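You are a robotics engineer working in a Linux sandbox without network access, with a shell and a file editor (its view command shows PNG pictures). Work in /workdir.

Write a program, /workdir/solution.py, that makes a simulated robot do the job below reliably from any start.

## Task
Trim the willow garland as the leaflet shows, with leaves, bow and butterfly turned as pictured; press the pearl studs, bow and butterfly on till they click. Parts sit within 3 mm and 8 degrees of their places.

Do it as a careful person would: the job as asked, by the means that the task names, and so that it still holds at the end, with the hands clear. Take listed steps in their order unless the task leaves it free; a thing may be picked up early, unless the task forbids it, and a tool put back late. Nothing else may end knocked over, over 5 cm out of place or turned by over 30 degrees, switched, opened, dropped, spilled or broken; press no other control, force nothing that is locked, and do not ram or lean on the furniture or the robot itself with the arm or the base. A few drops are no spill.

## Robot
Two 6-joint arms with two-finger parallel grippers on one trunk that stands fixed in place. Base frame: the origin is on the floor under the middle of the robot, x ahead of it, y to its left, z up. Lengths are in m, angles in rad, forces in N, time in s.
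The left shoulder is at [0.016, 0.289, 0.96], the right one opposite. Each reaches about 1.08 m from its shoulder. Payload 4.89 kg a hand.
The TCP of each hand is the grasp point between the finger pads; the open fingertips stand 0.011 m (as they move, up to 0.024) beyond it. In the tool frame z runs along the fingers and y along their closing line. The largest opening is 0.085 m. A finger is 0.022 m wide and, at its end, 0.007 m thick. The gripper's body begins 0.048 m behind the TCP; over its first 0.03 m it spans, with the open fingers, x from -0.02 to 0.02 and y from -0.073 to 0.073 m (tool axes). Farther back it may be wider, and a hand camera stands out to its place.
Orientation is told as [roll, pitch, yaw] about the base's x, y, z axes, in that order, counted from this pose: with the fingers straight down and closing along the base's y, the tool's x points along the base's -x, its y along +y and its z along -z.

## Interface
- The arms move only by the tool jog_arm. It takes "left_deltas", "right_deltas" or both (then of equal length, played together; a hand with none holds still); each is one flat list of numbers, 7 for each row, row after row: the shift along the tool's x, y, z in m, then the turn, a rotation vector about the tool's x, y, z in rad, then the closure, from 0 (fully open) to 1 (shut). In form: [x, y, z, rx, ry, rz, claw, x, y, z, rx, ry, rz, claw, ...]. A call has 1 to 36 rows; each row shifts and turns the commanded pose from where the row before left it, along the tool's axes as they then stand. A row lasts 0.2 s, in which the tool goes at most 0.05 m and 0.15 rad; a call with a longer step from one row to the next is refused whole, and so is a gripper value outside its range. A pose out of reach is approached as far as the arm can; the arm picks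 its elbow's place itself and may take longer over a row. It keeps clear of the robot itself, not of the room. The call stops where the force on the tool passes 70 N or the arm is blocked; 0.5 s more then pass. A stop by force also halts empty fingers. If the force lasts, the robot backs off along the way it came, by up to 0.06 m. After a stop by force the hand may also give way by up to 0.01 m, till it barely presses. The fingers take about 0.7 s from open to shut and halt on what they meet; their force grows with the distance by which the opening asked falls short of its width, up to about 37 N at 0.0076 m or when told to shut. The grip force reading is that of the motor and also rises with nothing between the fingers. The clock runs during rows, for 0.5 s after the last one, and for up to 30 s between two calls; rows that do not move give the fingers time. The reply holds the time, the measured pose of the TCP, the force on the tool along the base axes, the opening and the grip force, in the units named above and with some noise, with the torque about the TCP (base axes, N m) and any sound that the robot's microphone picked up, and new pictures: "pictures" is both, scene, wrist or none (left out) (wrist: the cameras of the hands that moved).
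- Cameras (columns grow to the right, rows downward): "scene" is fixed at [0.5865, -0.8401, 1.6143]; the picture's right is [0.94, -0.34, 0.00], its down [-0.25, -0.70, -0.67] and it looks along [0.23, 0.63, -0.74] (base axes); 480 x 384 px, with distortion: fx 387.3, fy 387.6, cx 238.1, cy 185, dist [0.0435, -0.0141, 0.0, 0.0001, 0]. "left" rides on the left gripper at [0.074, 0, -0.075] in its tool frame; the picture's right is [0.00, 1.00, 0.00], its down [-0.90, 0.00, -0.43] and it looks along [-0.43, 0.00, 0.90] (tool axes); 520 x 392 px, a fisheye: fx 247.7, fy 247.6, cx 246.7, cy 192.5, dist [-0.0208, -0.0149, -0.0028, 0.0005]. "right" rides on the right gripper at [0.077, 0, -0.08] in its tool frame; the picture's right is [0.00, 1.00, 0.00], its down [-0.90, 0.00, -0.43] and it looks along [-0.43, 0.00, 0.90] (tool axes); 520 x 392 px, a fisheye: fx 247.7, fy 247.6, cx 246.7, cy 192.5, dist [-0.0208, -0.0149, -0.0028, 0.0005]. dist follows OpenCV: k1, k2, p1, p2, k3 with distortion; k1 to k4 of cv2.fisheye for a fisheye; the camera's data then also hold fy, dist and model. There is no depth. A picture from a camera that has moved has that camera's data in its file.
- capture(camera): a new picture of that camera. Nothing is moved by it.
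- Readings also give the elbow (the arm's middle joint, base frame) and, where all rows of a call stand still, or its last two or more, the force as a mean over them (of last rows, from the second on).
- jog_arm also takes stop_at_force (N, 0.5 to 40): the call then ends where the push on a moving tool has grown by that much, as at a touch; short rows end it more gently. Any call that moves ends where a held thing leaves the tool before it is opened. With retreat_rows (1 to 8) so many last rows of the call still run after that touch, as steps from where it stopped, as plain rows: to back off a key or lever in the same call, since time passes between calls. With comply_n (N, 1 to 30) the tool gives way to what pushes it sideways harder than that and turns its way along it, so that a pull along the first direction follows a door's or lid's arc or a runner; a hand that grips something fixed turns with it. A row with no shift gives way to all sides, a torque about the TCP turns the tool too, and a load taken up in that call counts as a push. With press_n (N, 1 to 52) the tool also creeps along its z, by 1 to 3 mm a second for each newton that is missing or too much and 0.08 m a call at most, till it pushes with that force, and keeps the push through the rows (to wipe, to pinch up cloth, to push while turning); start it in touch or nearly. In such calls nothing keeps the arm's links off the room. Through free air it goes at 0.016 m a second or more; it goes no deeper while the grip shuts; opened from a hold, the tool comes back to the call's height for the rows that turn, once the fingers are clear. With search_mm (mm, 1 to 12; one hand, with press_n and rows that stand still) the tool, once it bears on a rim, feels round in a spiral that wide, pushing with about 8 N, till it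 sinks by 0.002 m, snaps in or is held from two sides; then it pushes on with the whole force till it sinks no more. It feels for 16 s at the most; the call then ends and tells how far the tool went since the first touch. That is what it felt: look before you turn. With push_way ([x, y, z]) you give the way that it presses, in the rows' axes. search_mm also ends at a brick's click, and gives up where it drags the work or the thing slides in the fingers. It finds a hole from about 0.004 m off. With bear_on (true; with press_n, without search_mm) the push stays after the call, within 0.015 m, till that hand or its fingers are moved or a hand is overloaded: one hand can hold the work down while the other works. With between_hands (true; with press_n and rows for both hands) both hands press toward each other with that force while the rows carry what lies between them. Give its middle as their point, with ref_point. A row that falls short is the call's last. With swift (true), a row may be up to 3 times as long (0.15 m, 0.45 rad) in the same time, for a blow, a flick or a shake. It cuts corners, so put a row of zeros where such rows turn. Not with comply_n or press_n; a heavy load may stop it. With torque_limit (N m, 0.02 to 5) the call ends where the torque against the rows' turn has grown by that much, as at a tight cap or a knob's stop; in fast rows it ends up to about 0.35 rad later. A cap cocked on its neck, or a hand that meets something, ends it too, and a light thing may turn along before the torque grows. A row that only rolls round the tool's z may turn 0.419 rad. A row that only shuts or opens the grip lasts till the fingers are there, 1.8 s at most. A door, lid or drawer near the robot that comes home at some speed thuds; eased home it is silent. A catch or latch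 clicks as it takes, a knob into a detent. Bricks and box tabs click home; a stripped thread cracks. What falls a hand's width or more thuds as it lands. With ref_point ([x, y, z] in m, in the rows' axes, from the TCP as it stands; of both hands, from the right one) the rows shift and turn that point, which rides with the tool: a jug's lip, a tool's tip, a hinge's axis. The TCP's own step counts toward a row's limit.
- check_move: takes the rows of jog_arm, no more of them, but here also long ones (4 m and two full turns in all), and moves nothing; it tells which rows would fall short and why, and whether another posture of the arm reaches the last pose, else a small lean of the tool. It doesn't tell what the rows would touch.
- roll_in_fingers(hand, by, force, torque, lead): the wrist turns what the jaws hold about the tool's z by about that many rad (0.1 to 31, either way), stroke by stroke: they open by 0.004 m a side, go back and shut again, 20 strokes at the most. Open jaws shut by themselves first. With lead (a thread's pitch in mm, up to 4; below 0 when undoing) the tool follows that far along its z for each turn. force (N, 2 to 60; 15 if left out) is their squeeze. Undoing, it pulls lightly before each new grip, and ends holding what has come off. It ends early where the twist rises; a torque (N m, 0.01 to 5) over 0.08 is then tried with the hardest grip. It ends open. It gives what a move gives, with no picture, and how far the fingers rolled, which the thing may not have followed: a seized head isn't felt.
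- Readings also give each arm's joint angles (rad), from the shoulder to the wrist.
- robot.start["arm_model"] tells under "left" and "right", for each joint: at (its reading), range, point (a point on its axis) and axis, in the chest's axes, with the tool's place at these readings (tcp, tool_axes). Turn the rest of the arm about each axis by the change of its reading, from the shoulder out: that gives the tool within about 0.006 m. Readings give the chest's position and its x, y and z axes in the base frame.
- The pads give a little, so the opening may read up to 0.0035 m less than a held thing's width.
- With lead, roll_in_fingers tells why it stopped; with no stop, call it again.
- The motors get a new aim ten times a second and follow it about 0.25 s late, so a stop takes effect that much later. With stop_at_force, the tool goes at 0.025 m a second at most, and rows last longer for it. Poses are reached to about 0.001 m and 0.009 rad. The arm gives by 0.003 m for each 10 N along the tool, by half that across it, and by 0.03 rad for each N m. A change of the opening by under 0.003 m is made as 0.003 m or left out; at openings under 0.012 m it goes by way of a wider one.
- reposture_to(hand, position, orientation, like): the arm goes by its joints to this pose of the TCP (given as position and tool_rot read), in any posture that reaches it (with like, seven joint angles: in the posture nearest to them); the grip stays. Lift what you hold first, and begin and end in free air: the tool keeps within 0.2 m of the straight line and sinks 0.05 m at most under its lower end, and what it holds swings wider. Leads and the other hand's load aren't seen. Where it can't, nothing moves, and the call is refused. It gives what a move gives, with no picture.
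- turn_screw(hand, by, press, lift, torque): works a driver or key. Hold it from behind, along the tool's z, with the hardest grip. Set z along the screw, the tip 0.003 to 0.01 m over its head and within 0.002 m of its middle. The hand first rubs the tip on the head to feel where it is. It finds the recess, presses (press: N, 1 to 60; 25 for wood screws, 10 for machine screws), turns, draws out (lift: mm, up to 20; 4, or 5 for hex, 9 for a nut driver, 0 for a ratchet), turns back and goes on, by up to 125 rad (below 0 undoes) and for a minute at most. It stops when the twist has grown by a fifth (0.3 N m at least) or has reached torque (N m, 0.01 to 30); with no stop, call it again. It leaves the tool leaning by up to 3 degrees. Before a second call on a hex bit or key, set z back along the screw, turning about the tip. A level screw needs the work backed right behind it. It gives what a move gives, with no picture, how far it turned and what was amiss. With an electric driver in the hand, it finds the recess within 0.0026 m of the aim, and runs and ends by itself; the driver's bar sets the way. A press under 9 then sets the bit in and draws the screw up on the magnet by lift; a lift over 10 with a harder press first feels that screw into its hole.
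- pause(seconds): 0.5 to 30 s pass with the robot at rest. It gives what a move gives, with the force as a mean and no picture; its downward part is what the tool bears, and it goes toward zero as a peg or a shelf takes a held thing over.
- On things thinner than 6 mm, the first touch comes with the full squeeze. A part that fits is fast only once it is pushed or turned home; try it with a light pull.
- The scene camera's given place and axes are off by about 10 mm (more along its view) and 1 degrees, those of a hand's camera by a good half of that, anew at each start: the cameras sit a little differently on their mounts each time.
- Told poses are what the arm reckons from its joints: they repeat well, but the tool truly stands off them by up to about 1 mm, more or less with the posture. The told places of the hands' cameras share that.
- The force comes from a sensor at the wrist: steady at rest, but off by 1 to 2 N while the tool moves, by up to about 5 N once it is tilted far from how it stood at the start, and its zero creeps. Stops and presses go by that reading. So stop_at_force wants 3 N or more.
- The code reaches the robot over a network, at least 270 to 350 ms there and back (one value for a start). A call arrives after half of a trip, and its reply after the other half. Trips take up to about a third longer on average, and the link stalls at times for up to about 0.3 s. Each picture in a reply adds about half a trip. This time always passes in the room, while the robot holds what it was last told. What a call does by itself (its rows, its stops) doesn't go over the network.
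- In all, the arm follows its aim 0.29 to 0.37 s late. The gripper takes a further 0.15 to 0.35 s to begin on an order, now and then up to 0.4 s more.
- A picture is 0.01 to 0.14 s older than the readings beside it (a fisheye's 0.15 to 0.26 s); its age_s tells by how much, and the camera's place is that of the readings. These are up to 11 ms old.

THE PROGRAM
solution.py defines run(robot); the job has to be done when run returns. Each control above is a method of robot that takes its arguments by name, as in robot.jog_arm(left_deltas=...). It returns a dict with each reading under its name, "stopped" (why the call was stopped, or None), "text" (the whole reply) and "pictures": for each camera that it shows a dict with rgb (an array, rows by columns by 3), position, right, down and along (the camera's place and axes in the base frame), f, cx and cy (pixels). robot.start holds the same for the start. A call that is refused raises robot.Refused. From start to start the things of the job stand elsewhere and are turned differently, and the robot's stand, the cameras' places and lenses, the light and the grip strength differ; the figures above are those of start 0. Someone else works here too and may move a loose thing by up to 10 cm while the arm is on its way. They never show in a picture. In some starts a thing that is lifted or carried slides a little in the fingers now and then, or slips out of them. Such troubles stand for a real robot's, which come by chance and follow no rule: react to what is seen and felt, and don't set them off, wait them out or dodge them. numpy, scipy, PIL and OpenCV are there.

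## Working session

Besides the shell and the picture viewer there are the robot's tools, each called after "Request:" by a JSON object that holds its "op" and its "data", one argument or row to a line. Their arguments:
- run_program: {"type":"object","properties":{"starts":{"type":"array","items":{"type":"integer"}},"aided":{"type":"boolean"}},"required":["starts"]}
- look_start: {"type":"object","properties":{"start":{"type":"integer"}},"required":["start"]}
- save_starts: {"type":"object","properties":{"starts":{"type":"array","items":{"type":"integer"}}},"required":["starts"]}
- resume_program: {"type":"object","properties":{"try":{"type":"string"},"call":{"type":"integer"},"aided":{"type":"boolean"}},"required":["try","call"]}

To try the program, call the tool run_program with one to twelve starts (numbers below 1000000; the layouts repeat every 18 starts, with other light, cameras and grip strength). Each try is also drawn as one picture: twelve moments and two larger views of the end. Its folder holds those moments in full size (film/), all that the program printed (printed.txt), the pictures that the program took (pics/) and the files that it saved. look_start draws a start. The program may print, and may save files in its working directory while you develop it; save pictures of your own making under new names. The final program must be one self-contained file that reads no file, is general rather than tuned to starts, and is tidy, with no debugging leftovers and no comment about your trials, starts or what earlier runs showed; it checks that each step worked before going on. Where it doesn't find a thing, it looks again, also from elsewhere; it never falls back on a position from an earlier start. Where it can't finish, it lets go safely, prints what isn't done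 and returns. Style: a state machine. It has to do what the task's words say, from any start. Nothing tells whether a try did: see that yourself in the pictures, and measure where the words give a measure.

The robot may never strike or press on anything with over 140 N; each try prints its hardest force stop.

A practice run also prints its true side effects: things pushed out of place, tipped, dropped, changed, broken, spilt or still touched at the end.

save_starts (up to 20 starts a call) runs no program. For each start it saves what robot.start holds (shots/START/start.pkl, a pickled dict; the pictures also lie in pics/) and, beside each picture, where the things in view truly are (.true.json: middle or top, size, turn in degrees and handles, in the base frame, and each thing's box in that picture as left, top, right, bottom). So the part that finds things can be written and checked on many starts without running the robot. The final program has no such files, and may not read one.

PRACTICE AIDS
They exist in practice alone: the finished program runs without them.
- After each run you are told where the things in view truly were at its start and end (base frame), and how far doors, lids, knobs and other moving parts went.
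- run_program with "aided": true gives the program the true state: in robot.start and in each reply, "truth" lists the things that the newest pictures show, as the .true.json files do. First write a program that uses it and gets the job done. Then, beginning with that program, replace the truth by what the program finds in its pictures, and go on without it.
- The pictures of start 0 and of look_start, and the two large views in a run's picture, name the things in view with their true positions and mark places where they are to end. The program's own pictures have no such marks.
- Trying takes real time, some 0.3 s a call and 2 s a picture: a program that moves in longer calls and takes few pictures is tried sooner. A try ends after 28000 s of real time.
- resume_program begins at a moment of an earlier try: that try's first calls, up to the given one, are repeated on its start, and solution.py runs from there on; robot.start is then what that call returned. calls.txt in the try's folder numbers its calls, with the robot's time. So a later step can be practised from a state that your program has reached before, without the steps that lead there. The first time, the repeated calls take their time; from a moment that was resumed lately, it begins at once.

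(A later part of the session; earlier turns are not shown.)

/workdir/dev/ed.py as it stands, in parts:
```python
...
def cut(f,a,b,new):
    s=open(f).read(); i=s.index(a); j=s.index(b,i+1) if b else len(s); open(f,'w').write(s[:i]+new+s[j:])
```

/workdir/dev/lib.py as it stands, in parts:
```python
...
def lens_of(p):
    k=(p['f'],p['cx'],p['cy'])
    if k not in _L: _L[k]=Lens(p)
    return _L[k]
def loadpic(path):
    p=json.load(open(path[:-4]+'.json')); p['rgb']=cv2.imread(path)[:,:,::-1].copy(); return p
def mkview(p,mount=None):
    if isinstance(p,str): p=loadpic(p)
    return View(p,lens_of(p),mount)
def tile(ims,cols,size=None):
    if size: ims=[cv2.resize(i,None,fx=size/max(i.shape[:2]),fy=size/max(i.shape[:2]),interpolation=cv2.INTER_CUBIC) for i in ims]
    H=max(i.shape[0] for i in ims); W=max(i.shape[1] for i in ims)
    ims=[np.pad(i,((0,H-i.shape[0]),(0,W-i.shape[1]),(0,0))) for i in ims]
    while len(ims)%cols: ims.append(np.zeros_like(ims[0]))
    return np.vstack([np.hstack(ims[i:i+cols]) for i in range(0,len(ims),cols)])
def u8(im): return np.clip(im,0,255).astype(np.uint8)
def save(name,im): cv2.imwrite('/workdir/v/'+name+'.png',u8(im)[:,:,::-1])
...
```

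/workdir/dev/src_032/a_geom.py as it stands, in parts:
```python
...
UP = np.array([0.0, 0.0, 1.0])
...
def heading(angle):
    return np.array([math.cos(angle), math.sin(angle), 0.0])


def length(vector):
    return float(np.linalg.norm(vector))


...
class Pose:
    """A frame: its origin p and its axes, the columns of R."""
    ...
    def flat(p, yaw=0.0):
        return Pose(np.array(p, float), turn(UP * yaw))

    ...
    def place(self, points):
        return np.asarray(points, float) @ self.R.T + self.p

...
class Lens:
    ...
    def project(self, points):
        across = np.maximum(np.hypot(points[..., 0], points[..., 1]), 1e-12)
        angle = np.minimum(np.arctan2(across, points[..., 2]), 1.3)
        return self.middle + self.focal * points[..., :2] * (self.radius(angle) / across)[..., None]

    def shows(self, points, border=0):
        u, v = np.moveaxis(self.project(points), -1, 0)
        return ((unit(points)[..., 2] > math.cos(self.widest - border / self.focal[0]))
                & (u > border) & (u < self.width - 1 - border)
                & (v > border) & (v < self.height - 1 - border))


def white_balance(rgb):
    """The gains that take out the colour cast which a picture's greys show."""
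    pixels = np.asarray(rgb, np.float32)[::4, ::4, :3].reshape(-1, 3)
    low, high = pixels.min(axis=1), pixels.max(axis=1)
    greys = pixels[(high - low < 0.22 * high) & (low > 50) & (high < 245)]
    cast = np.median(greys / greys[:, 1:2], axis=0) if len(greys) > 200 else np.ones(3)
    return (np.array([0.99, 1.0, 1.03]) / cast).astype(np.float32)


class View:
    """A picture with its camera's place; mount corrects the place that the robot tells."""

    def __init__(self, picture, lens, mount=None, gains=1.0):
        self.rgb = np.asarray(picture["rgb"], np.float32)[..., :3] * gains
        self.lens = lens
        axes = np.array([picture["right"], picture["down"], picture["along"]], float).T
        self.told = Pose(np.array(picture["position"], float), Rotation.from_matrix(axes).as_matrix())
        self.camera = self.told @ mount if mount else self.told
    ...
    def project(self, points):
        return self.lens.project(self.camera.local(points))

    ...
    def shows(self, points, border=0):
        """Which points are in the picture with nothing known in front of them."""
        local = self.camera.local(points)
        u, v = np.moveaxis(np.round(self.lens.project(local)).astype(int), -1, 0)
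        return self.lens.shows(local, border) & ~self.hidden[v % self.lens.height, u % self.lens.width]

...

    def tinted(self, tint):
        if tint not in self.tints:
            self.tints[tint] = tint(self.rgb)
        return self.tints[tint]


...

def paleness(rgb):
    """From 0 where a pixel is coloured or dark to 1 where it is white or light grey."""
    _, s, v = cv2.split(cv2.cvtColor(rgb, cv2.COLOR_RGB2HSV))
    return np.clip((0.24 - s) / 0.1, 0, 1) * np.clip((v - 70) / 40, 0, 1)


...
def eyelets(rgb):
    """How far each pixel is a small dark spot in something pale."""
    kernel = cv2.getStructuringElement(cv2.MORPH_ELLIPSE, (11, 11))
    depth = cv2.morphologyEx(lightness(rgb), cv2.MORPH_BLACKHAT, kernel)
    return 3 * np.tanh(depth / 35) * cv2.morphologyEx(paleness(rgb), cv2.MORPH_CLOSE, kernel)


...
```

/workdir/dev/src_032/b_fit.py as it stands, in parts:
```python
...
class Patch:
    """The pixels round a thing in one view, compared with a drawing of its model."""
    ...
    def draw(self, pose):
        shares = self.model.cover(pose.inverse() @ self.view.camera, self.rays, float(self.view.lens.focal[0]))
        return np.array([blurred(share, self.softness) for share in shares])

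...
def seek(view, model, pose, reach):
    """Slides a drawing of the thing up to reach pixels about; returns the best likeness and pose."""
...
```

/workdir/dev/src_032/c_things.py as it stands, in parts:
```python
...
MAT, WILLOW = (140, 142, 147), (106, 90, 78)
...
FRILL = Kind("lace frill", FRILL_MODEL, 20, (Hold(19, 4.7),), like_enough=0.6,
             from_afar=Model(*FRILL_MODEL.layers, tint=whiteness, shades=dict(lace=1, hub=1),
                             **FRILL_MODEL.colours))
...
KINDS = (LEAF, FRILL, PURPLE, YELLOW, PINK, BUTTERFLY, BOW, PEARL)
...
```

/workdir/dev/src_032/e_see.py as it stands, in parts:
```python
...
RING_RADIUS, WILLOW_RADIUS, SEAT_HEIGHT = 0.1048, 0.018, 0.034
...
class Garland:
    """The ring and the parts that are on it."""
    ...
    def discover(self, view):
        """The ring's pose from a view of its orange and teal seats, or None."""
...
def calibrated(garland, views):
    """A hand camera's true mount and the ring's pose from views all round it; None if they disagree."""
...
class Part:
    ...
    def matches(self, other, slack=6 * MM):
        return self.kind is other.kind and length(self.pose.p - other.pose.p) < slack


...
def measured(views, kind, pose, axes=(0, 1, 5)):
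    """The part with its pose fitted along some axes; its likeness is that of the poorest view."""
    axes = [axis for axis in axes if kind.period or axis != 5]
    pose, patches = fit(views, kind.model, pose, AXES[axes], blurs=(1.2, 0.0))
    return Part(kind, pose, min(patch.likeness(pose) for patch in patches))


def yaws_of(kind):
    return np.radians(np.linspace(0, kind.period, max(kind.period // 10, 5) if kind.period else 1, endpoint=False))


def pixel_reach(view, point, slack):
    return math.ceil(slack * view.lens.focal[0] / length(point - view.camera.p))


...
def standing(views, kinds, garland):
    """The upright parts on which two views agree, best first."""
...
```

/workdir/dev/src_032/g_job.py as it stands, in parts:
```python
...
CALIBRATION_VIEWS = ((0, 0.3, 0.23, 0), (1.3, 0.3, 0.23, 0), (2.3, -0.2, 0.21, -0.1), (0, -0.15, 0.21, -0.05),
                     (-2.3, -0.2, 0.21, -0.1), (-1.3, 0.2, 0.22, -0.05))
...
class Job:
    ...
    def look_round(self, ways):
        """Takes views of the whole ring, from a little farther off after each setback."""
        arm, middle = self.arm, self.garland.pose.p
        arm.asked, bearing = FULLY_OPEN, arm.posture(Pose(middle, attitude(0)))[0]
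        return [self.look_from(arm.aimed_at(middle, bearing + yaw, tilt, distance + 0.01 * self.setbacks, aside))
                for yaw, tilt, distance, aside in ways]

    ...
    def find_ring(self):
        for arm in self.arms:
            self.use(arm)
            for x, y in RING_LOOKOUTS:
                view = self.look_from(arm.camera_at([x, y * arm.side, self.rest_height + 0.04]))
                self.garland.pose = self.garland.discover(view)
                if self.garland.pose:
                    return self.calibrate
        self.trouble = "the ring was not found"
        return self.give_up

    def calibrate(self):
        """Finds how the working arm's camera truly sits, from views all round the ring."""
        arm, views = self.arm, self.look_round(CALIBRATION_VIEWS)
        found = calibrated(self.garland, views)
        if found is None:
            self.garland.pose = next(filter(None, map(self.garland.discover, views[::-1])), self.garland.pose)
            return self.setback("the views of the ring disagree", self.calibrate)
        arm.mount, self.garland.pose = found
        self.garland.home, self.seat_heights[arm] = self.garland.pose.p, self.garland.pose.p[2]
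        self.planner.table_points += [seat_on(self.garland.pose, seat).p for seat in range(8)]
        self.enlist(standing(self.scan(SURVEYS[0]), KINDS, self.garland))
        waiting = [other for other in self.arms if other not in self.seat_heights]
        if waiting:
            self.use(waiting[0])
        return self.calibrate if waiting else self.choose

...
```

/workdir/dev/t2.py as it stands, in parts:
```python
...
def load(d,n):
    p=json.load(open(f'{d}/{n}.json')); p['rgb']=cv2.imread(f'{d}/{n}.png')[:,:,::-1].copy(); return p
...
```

```bash
cd /workdir && grep -n -i -B1 -A14 "frill" src/c_things.py | sed -n 1,140p; sed -n 186,282p src/e_see.py; grep -n -A16 "def look" src/d_arm.py
```

```text
43-                   hole=(15, 37, 11))
44:FRILL_MODEL = Model(Layer(Outline(disc(32.5), *rosette(18, 5.5, 32.5)), 0, 3.7, "lace", "edge"),
45-                    Layer(Outline(*rosette(18, 1.92, 32.95), *rosette(18, 2.09, 26.96, 10),
46-                                  *rosette(18, 1.54, 20.46)), 3.7, 3.7, "eye"),
47-                    Layer(10, 3.7, 10.6, "hub", "wall"), Layer(3.2, 10.6, 10.6, "eye"),
48-                    tint=eyelets, shades=dict(lace=0, eye=1, hub=0),
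49-                    ground=MAT, edge=(98, 96, 96), lace=(215, 210, 207), eye=(55, 52, 49), wall=(141, 138, 136),
50-                    hub=(220, 213, 209))
51-PEARL_MODEL = Model(Layer(7.45, 0, 11.3, "dome", "wall"), Layer(6.95, 11.3, 14.2, "dome", "brow"),
52-                    Layer(4.64, 14.2, 16.5, "dome"), Layer(2.2, 16.5, 17.9, "dome"),
53-                    tint=white_knobs, shades=dict(dome=1),
54-                    ground=MAT, wall=(135, 130, 125), brow=(175, 170, 165), dome=(225, 220, 212))
55-BUTTERFLY_MODEL = Model(
56-    Layer(Outline(*wings((13.08, 19.97, 9.07), (-1.08, 6, 0), (3.89, 6, 0)),
57-                  *wings((-13.95, 14.91, 6.61), (-0.99, 6, 0), (-4.27, 5, 0))), 0.6, 7.6, "wing", "edge"),
58-    Layer(Outline(*wings((14.11, 20.93, 4.15)), *wings((-13.94, 14.91, 3.12))), 7.9, 7.9, "spot"),
--
118-            pointed=True)
119:FRILL = Kind("lace frill", FRILL_MODEL, 20, (Hold(19, 4.7),), like_enough=0.6,
120:             from_afar=Model(*FRILL_MODEL.layers, tint=whiteness, shades=dict(lace=1, hub=1),
121:                             **FRILL_MODEL.colours))
122-PURPLE = flower("purple", hue_tint(264, 36, 0.14), (62, 46, 88), (115, 88, 165), (90, 72, 120), (172, 148, 212))
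123-YELLOW = flower("yellow", hue_tint(54, 19, 0.34), (100, 76, 26), (220, 178, 54), (135, 105, 28), (250, 232, 132))
124-PINK = flower("pink", hue_tint(336, 30, 0.12), (108, 55, 72), (212, 115, 150), (158, 92, 116), (240, 182, 206))
125-PEARL = Kind("pearl stud", PEARL_MODEL, 0, (Hold(15, 3),), snaps=True)
126-BUTTERFLY = Kind("butterfly", BUTTERFLY_MODEL, 360, (Hold(16, 9),), like_enough=0.55, snaps=True, pointed=True)
127-BOW = Kind("bow", BOW_MODEL, 360, (Hold(20, 11.5),), snaps=True, pointed=True)
128:KINDS = (LEAF, FRILL, PURPLE, YELLOW, PINK, BUTTERFLY, BOW, PEARL)
129-FALLEN = (Kind("lying pearl stud", lying_pearl_model(), 360,
130-               (Hold(15, 1, (180,), 5), Hold(16.5, 1.5, range(0, 360, 15), firm=False)),
131-               upright=PEARL, topple=72),
132:          upside_down(LEAF, Hold(21, 1.2, (0, 180), 4)), upside_down(FRILL, Hold(74.5, 1.2, range(10, 360, 20))),
133-          *(upside_down(kind, Hold(52, 1.2, range(30, 360, 60))) for kind in (PURPLE, YELLOW, PINK)))
134-SHUT_TIPS, WILLOW_HOLD = Hold(0, 0), Hold(40, -26, (90, 270))
135-LEAF_TIP_HOLDS = tuple(Hold(23.5, 0.8, (0, 180), steepest=8, firm=False, offset=offset) for offset in (40.5, -40.5))
136-
137-# The leaflet's steps, as parts by seat. Seats count anticlockwise from the orange one, and
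138-# each part ends with its x axis pointing out from the ring's middle.
139-STEPS = ({1: LEAF, 3: LEAF, 5: LEAF, 7: LEAF},
140:         {2: FRILL, 6: FRILL},
141-         {1: PURPLE, 2: YELLOW, 3: PINK, 5: PINK, 6: YELLOW, 7: PURPLE},
142-         {seat: PEARL for seat in (1, 2, 3, 5, 6, 7)},
143-         {0: BUTTERFLY, 4: BOW})
144-
145-
146-def stacks_after(step):
147-    return [tuple(parts[seat] for parts in STEPS[:step + 1] if seat in parts) for seat in range(8)]
148-
149-
150-def step_of(kind):
151-    return next(step for step, parts in enumerate(STEPS) if kind in parts.values())
        return False


def adjusted(views, sightings, mount, ring):
    """The camera's mount and the ring's pose that best explain the seats' pixels, and the misses left."""
    pixels = np.array([pixel for found in sightings for pixel in found.values()])

    def unpack(x):
        return Pose(x[:3], turn(x[3:6])), ring.moved(np.array([*x[6:9], 0, 0, x[9]]))

    def misses(x):
        new_mount, new_ring = unpack(x)
        seats = np.array([seat_on(new_ring, seat).p for seat in range(8)])
        return np.concatenate([view.lens.project((view.told @ new_mount).local(seats[list(found)]))
                               for view, found in zip(views, sightings)]) - pixels

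    x = np.r_[mount.p, turn_vector(mount.R), np.zeros(4)]
    for scale in (4.0, 0.5):
        x = least_squares(lambda x: np.r_[misses(x).ravel(), 10 * x[:6]], x, loss="cauchy", f_scale=scale,
                          x_scale=MM).x
    return *unpack(x), np.linalg.norm(misses(x), axis=1)


def calibrated(garland, views):
    """A hand camera's true mount and the ring's pose from views all round it; None if they disagree."""
    mount, ring, sightings = Pose.flat([0, 0, 0]), garland.pose, []
    for view in views:
        view.camera = view.told
        start = garland.discover(view)
        sightings.append(garland.sightings(view, start, 5, exact=False) if start else {})
    for reach in (20, 8, 4, None):
        if sum(map(len, sightings)) < 5:
            return None
        mount, ring, misses = adjusted(views, sightings, mount, ring)
        for view in views:
            view.camera = view.told @ mount
        if reach:
            sightings = [garland.sightings(view, ring, reach, exact=reach < 5) for view in views]
    enough = sum(len(found) >= 3 for found in sightings) >= 4
    return (mount, ring) if enough and np.percentile(misses, 80) < 1.0 else None


# ---------------------------------------------------------------- loose parts

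@dataclass(eq=False)
class Part:
    kind: Kind
    pose: Pose
    likeness: float = 1.0
    shifted: bool = False      # the robot has put it where it is
    views: list = None         # for a stray, which does not stand upright on the table: the views of it

    @property
    def sort(self):
        """Its kind when it stands upright."""
        return self.kind.upright or self.kind

    def matches(self, other, slack=6 * MM):
        return self.kind is other.kind and length(self.pose.p - other.pose.p) < slack


class Plan:
    """A view redrawn from straight above, as if everything lay at one height."""
    STEP = 1.5 * MM

    def __init__(self, view, height):
        reach = 1.3 * (view.camera.p[2] - height)
        axis = np.arange(-reach, reach, self.STEP)
        x, y = np.meshgrid(view.camera.p[0] + axis, view.camera.p[1] + axis)
        self.points = np.dstack([x, y, np.full(x.shape, height)])
        self.pixels = view.project(self.points).astype(np.float32)
        self.shown = view.shows(self.points, 3) & (np.hypot(*np.meshgrid(axis, axis)) < reach)

    def redraw(self, image):
        return cv2.remap(image, self.pixels, None, cv2.INTER_LINEAR, borderMode=cv2.BORDER_REPLICATE)

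    def spots(self, evidence, radius):
        """The places where a patch of about that radius stands out."""
        evidence, size = self.redraw(evidence), round(2.2 * radius / self.STEP) | 1
        evidence = cv2.blur(evidence, (3, 3))
        evidence = cv2.morphologyEx(evidence, cv2.MORPH_TOPHAT, np.ones((size, size), np.uint8)) * self.shown
        evidence = cv2.blur(cv2.blur(np.minimum(evidence, 1), (size // 2 | 1,) * 2), (size // 2 | 1,) * 2)
        peaks = (evidence == cv2.dilate(evidence, np.ones((size, size), np.uint8))) & (evidence > 0.14)
        return self.points[peaks & self.shown]


def measured(views, kind, pose, axes=(0, 1, 5)):
    """The part with its pose fitted along some axes; its likeness is that of the poorest view."""
    axes = [axis for axis in axes if kind.period or axis != 5]
    pose, patches = fit(views, kind.model, pose, AXES[axes], blurs=(1.2, 0.0))
    return Part(kind, pose, min(patch.likeness(pose) for patch in patches))


def yaws_of(kind):
    return np.radians(np.linspace(0, kind.period, max(kind.period // 10, 5) if kind.period else 1, endpoint=False))


194:    def look(self, *goals):
195-        """Goes through the goals and returns the hand camera's view from the last."""
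196-        self.move(*goals, still=3, pictures="wrist")
197-        picture = self.reply["pictures"].get(self.name) or self.robot.capture(camera=self.name)["pictures"][self.name]
198-        if self.gains is None:
199-            self.gains = white_balance(picture["rgb"])
200-        self.view = View(picture, self.lens, self.mount, self.gains)
201-        tool = self.view.told @ self.bracket.inverse()
202-        self.offset = self.offset + tool.p - self.tool.p
203-        self.aim = self.tool = tool
204-        self.view.hide([tool.place(block) for block in hand_blocks(self.opening)], 2)
205-        return self.view
206-
207-    def outlook(self, pose, bodies):
208-        """What the camera would have before it at a pose, with some bodies (tool frame) in the hand."""
209-        view = copy.copy(self.view)
210-        view.camera, view.hidden = pose @ self.bracket @ self.mount, ~self.lens.usable
```

```bash
cd /workdir && cat > dev/t60.py <<'E'
from lib import *
d='/workdir/runs/032_start3006/pics/'
g=white_balance(loadpic(d+'024_left.png')['rgb']); print('gains',g, 'right',white_balance(loadpic(d+'002_right.png')['rgb']))
def V(n,mount=None):
    p=loadpic(d+n+'_left.png'); return View(p,lens_of(p),mount,g)
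G=Garland(); G.pose=Pose.flat([0.794,-0.095,0.779],math.radians(-77+90))
vs=[V(n) for n in ('024','025','027','028','030','032')]
G.pose=G.discover(vs[0]); print(G.pose.p,math.degrees(G.pose.yaw))
m,G.pose=calibrated(G,vs); pickle.dump((m.p,m.R,G.pose.p,G.pose.R),open('/workdir/dev/m3006.pkl','wb'))
ims=[]
for n in ('035','036','144','157'):
    v=V(n,m); near=Pose.flat([0.666,0.257,G.table])
    l,pose=max((seek(v,FRILL.model,Pose.flat(near.p,y),pixel_reach(v,near.p,0.015)) for y in yaws_of(FRILL)),key=lambda f:f[0])
    part=measured([v],FRILL,pose); print(n,l,part.likeness,part.pose.p)
    P=Patch(v,FRILL.model,part.pose); w=P.window
    lace=P.draw(part.pose)[2]>0.95
    print('  lace rgb',np.median(v.rgb[w][lace],axis=0),'raw',np.median((v.rgb/g)[w][lace],axis=0))
    ims+=[u8(v.rgb[w]),u8(np.dstack([255*paleness(v.rgb)[w]]*3)),u8(np.dstack([85*eyelets(v.rgb)[w]]*3))]
save('a',tile(ims,6,250))
E
cd dev && python t60.py
```

```text
gains [1.019 1.    1.157] right [1.079 1.    0.97 ]
[ 0.793 -0.094  0.777] 12.475375605837609
035 0.2944210469722748 0.3967597186565399 [0.666 0.257 0.74 ]
  lace rgb [225.123 255.    295.112] raw [221. 255. 255.]
036 0.0 0.0 [0.657 0.241 0.74 ]
  lace rgb [198.638 243.    293.955] raw [195. 243. 254.]
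144 0.004705069586634636 0.042748335748910904 [0.666 0.257 0.74 ]
  lace rgb [212.899 255.    295.112] raw [209. 255. 255.]
157 8.283843229428545e-12 0.0 [0.644 0.251 0.74 ]
  lace rgb [170.625 208.    261.551] raw [167.5 208.  226. ]
```

View /workdir/v/a.png

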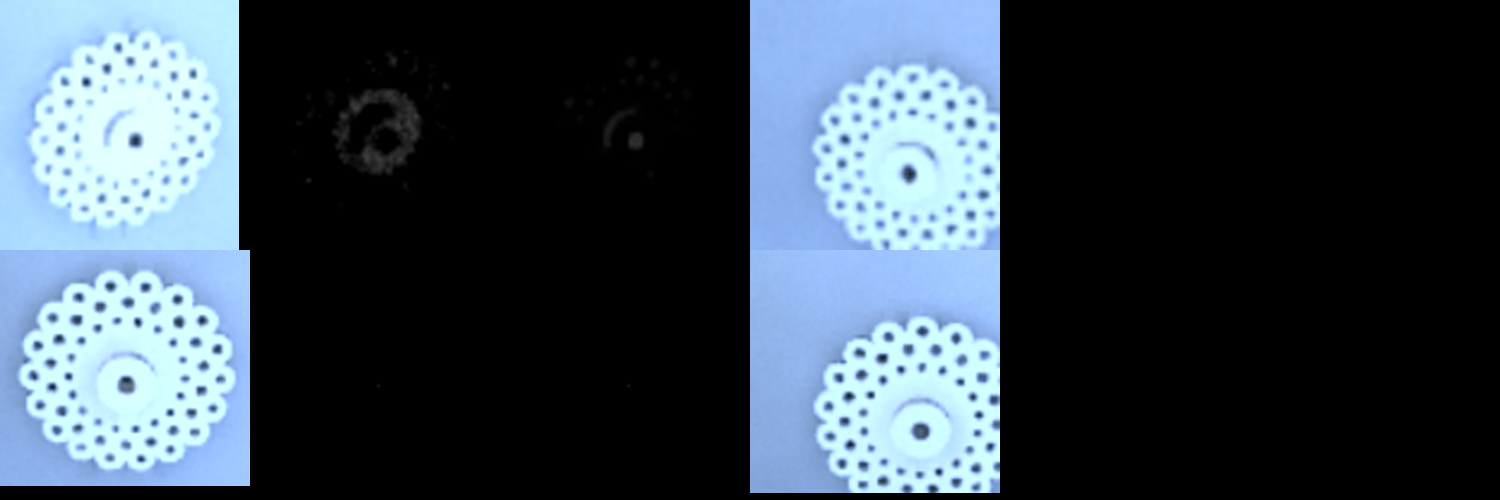

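```bash
cd /workdir && grep -n "^MAT\|^RING_RADIUS\|^WILLOW_RADIUS\|^SEAT_HEIGHT" src/*.py; grep -n "gains" src/*.py; sed -n 45,72p src/e_see.py; sed -n '/def discover/,/def follow/p' src/e_see.py; cat > dev/t61.py <<'E'
from lib import *
part=int(sys.argv[1]); seen={}
for d in sorted(glob.glob('/workdir/runs/*_start*'),reverse=True):
    n=int(d.split('start')[1]); r=int(os.path.basename(d)[:3])
    if r>=10 and n not in seen and len(glob.glob(d+'/pics/*.png'))>40 and os.path.exists(d+'/pics/002_right.png') or (r>=10 and n not in seen and os.path.exists(d+'/pics/001_right.png')): seen[n]=d
out={}
for n,d in list(seen.items())[part::2]:
    for h in ('right','left'):
        fs=[f for f in sorted(glob.glob(d+f'/pics/*_{h}.png')) if not os.path.basename(f).startswith('000')][:7]
        if len(fs)<6: continue
        ps=[loadpic(f) for f in fs]; g=white_balance(ps[0]['rgb'])
        if h=='right':
            ring=Garland().discover(View(ps[0],lens_of(ps[0]),None,g))
            if ring is None: print(n,'no ring'); break
            ps=ps[1:]
        else: ps=ps[:6]
        res=[]
        for radii in ((0.02,0.035,0.05,0.06),(0.155,0.17)):
            pts=ring.place(np.array([r*heading(k*math.pi/24)-UP*SEAT_HEIGHT for r in radii for k in range(48)]))
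            px=[]
            for p in ps:
                v=View(p,lens_of(p)); uv=np.round(v.project(pts[v.shows(pts)])).astype(int); px.append(v.rgb[uv[:,1],uv[:,0]])
            px=np.concatenate(px); ok=(px.max(1)<250)&(px.min(1)>50)
            res.append(np.array([0.99,1,1.03])/np.median(px[ok]/px[ok,1:2],axis=0))
        out[n,h]=(d,g,res[0],res[1],ok.mean(),np.median(px,axis=0))
pickle.dump(out,open(f'/workdir/dev/wb{part}.pkl','wb'))
E
cd dev && time (python t61.py 0 & python t61.py 1; wait) && python - <<'E'
import pickle,numpy as np
np.set_printoptions(precision=3,suppress=True,linewidth=170)
o={**pickle.load(open('wb0.pkl','rb')),**pickle.load(open('wb1.pkl','rb'))}
print(len(o))
g=np.array([v[1] for v in o.values()]);a=np.array([v[2] for v in o.values()]);b=np.array([v[3] for v in o.values()])
for nm,x in (('old',g),('in',a),('out',b),('in/old',a/g),('out/old',b/g),('in/out',a/b)): print(nm,np.percentile(x[:,[0,2]],[0,5,25,50,75,95,100],axis=0).T.ravel())
for k,v in sorted(o.items(),key=lambda kv:-np.abs(np.log(kv[1][2]/kv[1][1])).max())[:16]: print(k,v[1],v[2],v[3],round(v[4],2),v[5])
E
```

```text
src/c_things.py:29:MAT, WILLOW = (140, 142, 147), (106, 90, 78)
src/e_see.py:5:RING_RADIUS, WILLOW_RADIUS, SEAT_HEIGHT = 0.1048, 0.018, 0.034
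src/a_geom.py:141:    """The gains that take out the colour cast which a picture's greys show."""
src/a_geom.py:152:    def __init__(self, picture, lens, mount=None, gains=1.0):
src/a_geom.py:153:        self.rgb = np.asarray(picture["rgb"], np.float32)[..., :3] * gains
src/d_arm.py:79:        self.mount, self.gains = Pose.flat([0, 0, 0]), None
src/d_arm.py:90:        """At a pose: the heading of the arm's plane, the wrist's roll against it, and the forearm's end in it."""
src/d_arm.py:198:        if self.gains is None:
src/d_arm.py:199:            self.gains = white_balance(picture["rgb"])
src/d_arm.py:200:        self.view = View(picture, self.lens, self.mount, self.gains)
src/f_plan.py:49:    yaw: int                   # of the hand against the part
src/f_plan.py:51:    spin: int = 0              # of the part against its seat
class Garland:
    """The ring and the parts that are on it."""

    def __init__(self):
        self.pose = self.home = None
        self.stacks = [()] * 8

    @property
    def table(self):
        return self.pose.p[2] - SEAT_HEIGHT

    def distance(self, points):
        """How far points are from the willow, seen from above."""
        return np.abs(np.linalg.norm((points - self.pose.p)[..., :2], axis=-1) - RING_RADIUS) - WILLOW_RADIUS

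    def things(self, stacks, but=None):
        """The poses and models of the seats and of some stacks of parts on them."""
        for seat, stack in enumerate(stacks):
            pose = seat_on(self.pose, seat)
            if seat != but:
                yield pose, seat_model(seat, ())
                for kind in stack:
                    yield pose, kind.model
                    pose = pose.shifted(UP * kind.model.height)

    def place_for(self, kind, seat):
        """Where a part of a kind belongs on a seat: on top of those that go there before it."""
        below = stacks_after(step_of(kind) - 1)[seat]
    def discover(self, view):
        """The ring's pose from a view of its orange and teal seats, or None."""
        best, most = None, 4
        for orange, teal in itertools.product(*[blob_middles(view.tinted(tint) * ~view.hidden)
                                                for tint in (vivid_orange, TEAL)]):
            ends = view.meet([orange, teal], view.camera.p[2] - 1.0) - view.camera.p
            drop = 2 * RING_RADIUS / max(length(ends[0] - ends[1]), 1e-6)
            ring = Pose.flat(view.camera.p + drop * ends.mean(axis=0), math.atan2(*(ends[0] - ends[1])[1::-1]))
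            expected, slack = (self.pose.p[2], 0.035) if self.pose else (view.camera.p[2] - 0.3, 0.17)
            if abs(ring.p[2] - expected) > slack:
                continue
            found = self.sightings(view, ring, 12, exact=False)
            ring, agreed = self.matched(view, ring, found, 2.5, axes=(0, 1, 2, 5))
            if len(agreed) > most:
                best, most = ring, len(agreed)
        return best

    @staticmethod
    def matched(view, ring, found, tolerance, favourite=None, axes=(0, 1, 5)):
        """The ring shifted and turned to fit the sightings, and the seats that agree with it."""
        if len(found) < 2:
            return ring, []
        seats = list(found)
        weights = np.array([[2.0 if seat == favourite else 1.0] for seat in seats])

        def moved(x):
            return ring.moved(x @ np.eye(6)[list(axes)])

        def misses(x):
            return view.project([seat_on(moved(x), seat).p for seat in seats]) - [found[seat] for seat in seats]

        x = np.zeros(len(axes))
        for scale in (3.0, 0.7):
            x = least_squares(lambda x: (weights * misses(x)).ravel(), x, loss="cauchy", f_scale=scale,
                              x_scale=MM).x
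        return moved(x), [seat for seat, miss in zip(seats, misses(x)) if length(miss) < tolerance]

    def follow(self, view, favourite=None, without=None):
208
old [0.866 0.929 0.957 0.976 0.996 1.025 1.079 0.931 0.965 0.992 1.012 1.03  1.061 1.157]
in [0.863 0.924 0.957 0.978 1.002 1.04  1.246 0.908 0.955 0.98  1.006 1.025 1.061 1.129]
out [0.858 0.926 0.956 0.975 1.002 1.035 1.246 0.907 0.955 0.984 1.008 1.03  1.062 1.136]
in/old [0.982 0.993 1.    1.005 1.008 1.015 1.223 0.785 0.979 0.989 0.994 1.    1.006 1.024]
out/old [0.982 0.993 0.998 1.001 1.006 1.012 1.223 0.783 0.983 0.99  0.997 1.001 1.008 1.021]
in/out [0.986 0.993 0.998 1.002 1.005 1.009 1.016 0.98  0.989 0.993 0.997 1.002 1.008 1.017]
(3006, 'left') [1.019 1.    1.157] [1.246 1.    0.908] [1.246 1.    0.907] 0.95 [142. 178. 202.]
(3005, 'right') [1.019 1.    0.963] [1.055 1.    0.92 ] [1.05  1.    0.923] 0.97 [164. 174. 194.]
(3010, 'right') [0.994 1.    0.983] [1.004 1.    0.958] [1.008 1.    0.955] 0.95 [156. 156. 166.]
(71, 'right') [0.994 1.    0.993] [1.015 1.    0.967] [1.01  1.    0.972] 0.88 [192. 194. 206.]
(3004, 'right') [0.957 1.    1.012] [0.974 1.    0.985] [0.969 1.    0.993] 0.97 [170. 166. 171.]
(2032, 'right') [0.998 1.    0.972] [1.015 1.    0.948] [1.009 1.    0.955] 0.96 [154.  156.  167.5]
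(1004, 'right') [0.979 1.    0.999] [1.    1.    0.975] [0.99  1.    0.984] 0.96 [180. 180. 188.]
(1008, 'left') [0.912 1.    1.06 ] [0.896 1.    1.085] [0.905 1.    1.067] 0.96 [183. 167. 161.]
(37, 'right') [0.962 1.    0.986] [0.976 1.    0.964] [0.967 1.    0.974] 0.92 [152. 147. 154.]
(2037, 'right') [1.024 1.    0.954] [1.041 1.    0.933] [1.038 1.    0.937] 0.96 [146. 153. 167.]
(8, 'right') [0.995 1.    1.024] [1.011 1.    1.003] [1.003 1.    1.013] 0.96 [158. 160. 162.]
(91, 'right') [0.973 1.    1.024] [0.984 1.    1.002] [0.979 1.    1.01 ] 0.94 [156. 153. 155.]
(42, 'right') [0.999 1.    0.995] [1.015 1.    0.975] [1.01  1.    0.981] 0.96 [153. 156. 162.]
(78, 'right') [1.    1.    0.969] [1.017 1.    0.95 ] [1.008 1.    0.956] 0.95 [153. 155. 165.]
(2015, 'right') [0.984 1.    1.002] [0.996 1.    0.982] [0.99  1.    0.987] 0.96 [168. 169. 176.]
(1013, 'right') [0.977 1.    0.976] [0.99  1.    0.957] [0.99  1.    0.956] 0.94 [163. 162. 174.]
real	0m21.093s
user	0m34.368s
sys	0m1.124s
```

```bash
cd /workdir && cat dev/ed.py | head -30 && python - <<'E'
import re
def sub(f,a,b):
    s=open(f).read(); assert s.count(a)==1,(f,a,s.count(a)); open(f,'w').write(s.replace(a,b))
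s=open('src/a_geom.py').read(); i=s.index('def white_balance'); j=s.index('class View:')
open('dev/old_wb.py','w').write(s[i:j].replace('white_balance','old_white_balance'))
open('src/a_geom.py','w').write(s[:i]+s[j:])
sub('src/a_geom.py','''    def tinted(self, tint):
''','''    def colours_at(self, points):
        """The colours of those of some points that it shows."""
        u, v = np.round(self.project(points[self.shows(points)])).astype(int).T
        return self.rgb[v, u]

    def rebalance(self, gains):
        self.rgb, self.tints = self.rgb * gains, {}

    def tinted(self, tint):
''')
sub('src/a_geom.py','''    _, s, v = cv2.split(cv2.cvtColor(rgb, cv2.COLOR_RGB2HSV))
    return np.clip((0.24 - s)''','''    burnt_out = rgb.max(axis=(0, 1)).min()
    _, s, v = cv2.split(cv2.cvtColor(np.minimum(rgb, burnt_out), cv2.COLOR_RGB2HSV))
    return np.clip((0.24 - s)''') if 'def paleness' in open('src/a_geom.py').read() else sub('src/b_fit.py','''    _, s, v = cv2.split(cv2.cvtColor(rgb, cv2.COLOR_RGB2HSV))
    return np.clip((0.24 - s)''','''    burnt_out = rgb.max(axis=(0, 1)).min()
    _, s, v = cv2.split(cv2.cvtColor(np.minimum(rgb, burnt_out), cv2.COLOR_RGB2HSV))
    return np.clip((0.24 - s)''')
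sub('src/d_arm.py','Pose.flat([0, 0, 0]), None\n','Pose.flat([0, 0, 0]), 1.0\n')
sub('src/d_arm.py','''        if self.gains is None:
            self.gains = white_balance(picture["rgb"])
''','')
sub('src/e_see.py','''def adjusted(views''','''def white_balance(garland, views):
    """The gains that take out the colour cast which some views show on the grey mat, in and round the ring."""
    points = garland.pose.place(np.array([radius * heading(k * math.pi / 24) - UP * SEAT_HEIGHT
                                          for radius in (0.04, 0.06, 0.155, 0.17) for k in range(48)]))
    colours = np.concatenate([view.colours_at(points) for view in views])
    greys = colours[(colours.min(axis=1) > 40) & (colours.max(axis=1) < 250)]
    if len(greys) < 50:
        return 1.0
    return (np.divide(MAT, MAT[1]) / np.median(greys / greys[:, 1:2], axis=0)).astype(np.float32)


def adjusted(views''')
sub('src/g_job.py','''        """Finds how the working arm's camera truly sits, from views all round the ring."""
        arm, views = self.arm, self.look_round(CALIBRATION_VIEWS)
''','''        """Finds the colour cast of the working arm's camera and how it truly sits, from views round the ring."""
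        arm, views = self.arm, self.look_round(CALIBRATION_VIEWS)
        gains = white_balance(self.garland, views)
        arm.gains = arm.gains * gains
        for view in views:
            view.rebalance(gains)
''')
E
cat > dev/t62.py <<'E'
from lib import *
exec(open('/workdir/dev/old_wb.py').read())
o={**pickle.load(open('wb0.pkl','rb')),**pickle.load(open('wb1.pkl','rb'))}
bad=0
for (n,h),v in o.items():
    d=v[0]; fs=[f for f in sorted(glob.glob(d+f'/pics/*_{h}.png')) if not os.path.basename(f).startswith('000')]
    if h=='right':
        p=loadpic(fs[0]); a=Garland().discover(View(p,lens_of(p))); b=Garland().discover(View(p,lens_of(p),None,v[1]))
        if a is None or length(a.p-b.p)>0.003: print(n,'differs',a and a.p,b.p)
        if n%4==0:
          for cast in ((0.78,1,1.15),(1.25,1,0.8),(0.85,1,0.85),(1.15,1,1.15)):
            q=dict(p,rgb=u8(p['rgb']*v[2]*np.array(cast)))
            a=Garland().discover(View(q,lens_of(p)))
            if a is None or length(a.p-b.p)>0.004: print(n,cast,'differs',a and a.p)
E
cat > dev/t63.py <<'E'
from lib import *
exec(open('/workdir/dev/old_wb.py').read())
new_pale=paleness
def old_pale(rgb):
    _, s, v = cv2.split(cv2.cvtColor(rgb, cv2.COLOR_RGB2HSV))
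    return np.clip((0.24 - s) / 0.1, 0, 1) * np.clip((v - 70) / 40, 0, 1)
for n in map(int,sys.argv[1:]):
    d=sorted(glob.glob(f'/workdir/runs/*_start{n}'))[-1]; G=Garland(); rows={}
    for mode in ('new','old'):
        paleness=new_pale if mode=='new' else old_pale
        allp=[]
        for h in ('right','left'):
            fs=[f for f in sorted(glob.glob(d+f'/pics/*_{h}.png')) if not os.path.basename(f).startswith('000')][:13]
            ps=[loadpic(f) for f in fs]; g=old_white_balance(ps[0]['rgb'])
            if h=='right': G.pose=Garland().discover(mkview(ps[0])); ps=ps[1:]
            vs=[View(p,lens_of(p),None,1.0 if mode=='new' else g) for p in ps[:6]]
            if mode=='new':
                g=white_balance(G,vs)
                for v in vs: v.rebalance(g)
            m,G.pose=calibrated(G,vs)
            vs=[View(p,lens_of(p),m,g) for p in ps[6:12]]
            allp+=[p for p in standing(vs,KINDS,G) if not any(p.matches(q,0.012) for q in allp)]
        print(n,mode,' | '.join(k.name[:6]+' '+','.join('%.2f'%p.likeness for p in sorted(allp,key=lambda p:-p.likeness) if p.kind is k) for k in KINDS),flush=True)
E
cd dev; time (python t62.py & python t63.py 3006 3005; wait)
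```

```text
def sub(f,a,b,c=1):
    s=open(f).read(); assert a in s,(f,a); open(f,'w').write(s.replace(a,b) if c==0 else s.replace(a,b,c))
def cut(f,a,b,new):
    s=open(f).read(); i=s.index(a); j=s.index(b,i+1) if b else len(s); open(f,'w').write(s[:i]+new+s[j:])
3006 new leaf p 0.97,0.97,0.97,0.97 | lace f 0.93,0.85 | purple 0.97,0.96 | yellow 0.95,0.93 | pink f 0.97,0.95 | butter 0.90 | bow 0.96 | pearl  0.98,0.98,0.98,0.97,0.96,0.95
3006 old leaf p 0.97,0.97,0.80 | lace f 0.92,0.85 | purple 0.96,0.96,0.96,0.86 | yellow 0.95,0.92 | pink f 0.97,0.96 | butter 0.89 | bow 0.98 | pearl  0.98,0.97,0.96,0.95,0.95,0.95,0.77
3012 (1.25, 1, 0.8) differs None
3008 (1.25, 1, 0.8) differs None
3004 (0.78, 1, 1.15) differs None
3004 (1.25, 1, 0.8) differs None
2036 (1.25, 1, 0.8) differs None
2028 (0.78, 1, 1.15) differs None
2028 (1.25, 1, 0.8) differs None
2004 (1.25, 1, 0.8) differs None
2012 (0.78, 1, 1.15) differs None
2012 (1.25, 1, 0.8) differs None
2012 (0.85, 1, 0.85) differs None
52 (0.78, 1, 1.15) differs None
52 (1.25, 1, 0.8) differs None
40 (1.25, 1, 0.8) differs None
2032 (1.25, 1, 0.8) differs None
2020 (1.25, 1, 0.8) differs None
2024 (0.78, 1, 1.15) differs None
2024 (1.25, 1, 0.8) differs None
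2024 (0.85, 1, 0.85) differs None
2016 (0.78, 1, 1.15) differs None
2016 (1.25, 1, 0.8) differs None
20 (1.25, 1, 0.8) differs None
2008 (0.78, 1, 1.15) differs None
2008 (1.25, 1, 0.8) differs None
100 differs [ 0.795 -0.03   0.753] [ 0.796 -0.03   0.761]
100 (1.25, 1, 0.8) differs None
76 (1.25, 1, 0.8) differs None
68 (1.25, 1, 0.8) differs None
56 (0.78, 1, 1.15) differs None
56 (1.25, 1, 0.8) differs None
1008 (0.78, 1, 1.15) differs None
1008 (1.25, 1, 0.8) differs None
1008 (0.85, 1, 0.85) differs None
1004 (0.78, 1, 1.15) differs None
1004 (1.25, 1, 0.8) differs None
84 (0.78, 1, 1.15) differs None
84 (1.25, 1, 0.8) differs None
8 (1.25, 1, 0.8) differs None
4 (1.25, 1, 0.8) differs None
50 differs [ 0.796 -0.012  0.758] [ 0.796 -0.016  0.77 ]
44 (1.25, 1, 0.8) differs None
36 differs None [ 0.797 -0.093  0.766]
3005 new leaf p 0.98,0.97,0.96,0.95 | lace f 0.77,0.76 | purple 0.96,0.96 | yellow 0.97,0.95 | pink f 0.97,0.96 | butter 0.95 | bow 0.96 | pearl  0.98,0.98,0.98,0.97,0.96,0.94
3005 old leaf p 0.98,0.97,0.96,0.95 | lace f 0.77,0.75 | purple 0.96,0.95 | yellow 0.96,0.95 | pink f 0.97,0.97 | butter 0.94 | bow 0.96 | pearl  0.98,0.97,0.97,0.97,0.96,0.94,0.73
real	3m16.964s
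user	5m1.884s
sys	0m1.191s
```

```bash
cd /workdir && python - <<'E'
import sys; sys.path.insert(0,'dev')
from ed import *
cut('src/e_see.py','def white_balance','def adjusted','''def white_balance(colours):
    """The gains that turn the commonest of some colours into the grey of the table's mat."""
    colours = colours[(colours.min(axis=1) > 40) & (colours.max(axis=1) < 250)]
    if len(colours) < 50:
        return 1.0
    casts = np.log(colours / colours[:, 1:2])
    samples = casts[::1 + len(casts) // 300]
    alike = max((np.abs(casts - sample).max(axis=1) < 0.04 for sample in samples), key=np.sum)
    return (np.divide(MAT, MAT[1]) / np.exp(np.median(casts[alike], axis=0))).astype(np.float32)


''')
sub('src/e_see.py','''    def things(self, stacks, but=None):''','''    def mat_colours(self, views):
        """The colours that some views show of the table, in and round the ring."""
        points = self.pose.place(np.array([radius * heading(k * math.pi / 24) - UP * SEAT_HEIGHT
                                           for radius in (0.04, 0.06, 0.155, 0.17) for k in range(48)]))
        return np.concatenate([view.colours_at(points) for view in views])

    def things(self, stacks, but=None):''')
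sub('src/a_geom.py','''    def rebalance(self, gains):
        self.rgb, self.tints = self.rgb * gains, {}
''','''    def balanced(self, gains):
        """A copy with its colours scaled by some gains."""
        view = copy.copy(self)
        view.rgb, view.tints = self.rgb * gains, {}
        return view
''')
sub('src/g_job.py','''        gains = white_balance(self.garland, views)
        arm.gains = arm.gains * gains
        for view in views:
            view.rebalance(gains)
''','''        gains = white_balance(self.garland.mat_colours(views))
        arm.gains, views = arm.gains * gains, [view.balanced(gains) for view in views]
''')
sub('src/g_job.py','''                self.garland.pose = self.garland.discover(view)
                if self.garland.pose:
''','''                balanced = view.balanced(white_balance(view.rgb[~view.hidden][::20]))
                self.garland.pose = self.garland.discover(balanced) or self.garland.discover(view)
                if self.garland.pose:
''')
E
cat > dev/t62.py <<'E'
from lib import *
o={**pickle.load(open('wb0.pkl','rb')),**pickle.load(open('wb1.pkl','rb'))}
r1=[];r2=[];tried=0
for (n,h),v in list(o.items()):
    if n%2!=int(sys.argv[1]): continue
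    d=v[0]; fs=[f for f in sorted(glob.glob(d+f'/pics/*_{h}.png')) if not os.path.basename(f).startswith('000')]
    if h=='right':
        p=loadpic(fs[0]); w=View(p,lens_of(p)); g=white_balance(w.rgb[~w.hidden][::20]); r1.append(g/v[2])
        G=Garland(); a=G.discover(w.balanced(g)) or G.discover(w)
        if a is None: print(n,'none',g,v[2]); continue
        G.pose=a; fs=fs[1:]
        if n%8<2:
          for cast in ((0.78,1,1.15),(1.25,1,0.8)):
            q=dict(p,rgb=u8(p['rgb']*v[2]*np.array(cast)*0.9)); w=View(q,lens_of(p)); g=white_balance(w.rgb[~w.hidden][::20]); tried+=1
            b=Garland().discover(w.balanced(g)) or Garland().discover(w)
            if b is None or length((a.p-b.p)[:2])>0.005: print(n,cast,'differs',b and b.p,g)
    g=white_balance(G.mat_colours([mkview(f) for f in fs[:6]])); r2.append(g/v[2])
for r in (r1,r2): print(tried,len(r),np.percentile(np.array(r)[:,[0,2]],[0,5,50,95,100],axis=0).T.ravel())
E
cd dev; time (python t62.py 0 & python t62.py 1; wait)
```

```text
30 52 [0.984 0.988 0.991 0.998 0.999 1.    1.005 1.011 1.015 1.016]
30 104 [0.99  0.994 0.996 1.    1.002 0.997 1.001 1.005 1.007 1.012]
20 52 [0.985 0.986 0.992 0.999 1.005 1.002 1.004 1.01  1.016 1.02 ]
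20 104 [0.992 0.994 0.996 1.001 1.006 0.993 0.998 1.005 1.007 1.011]
real	0m35.900s
user	1m8.368s
sys	0m1.463s
```

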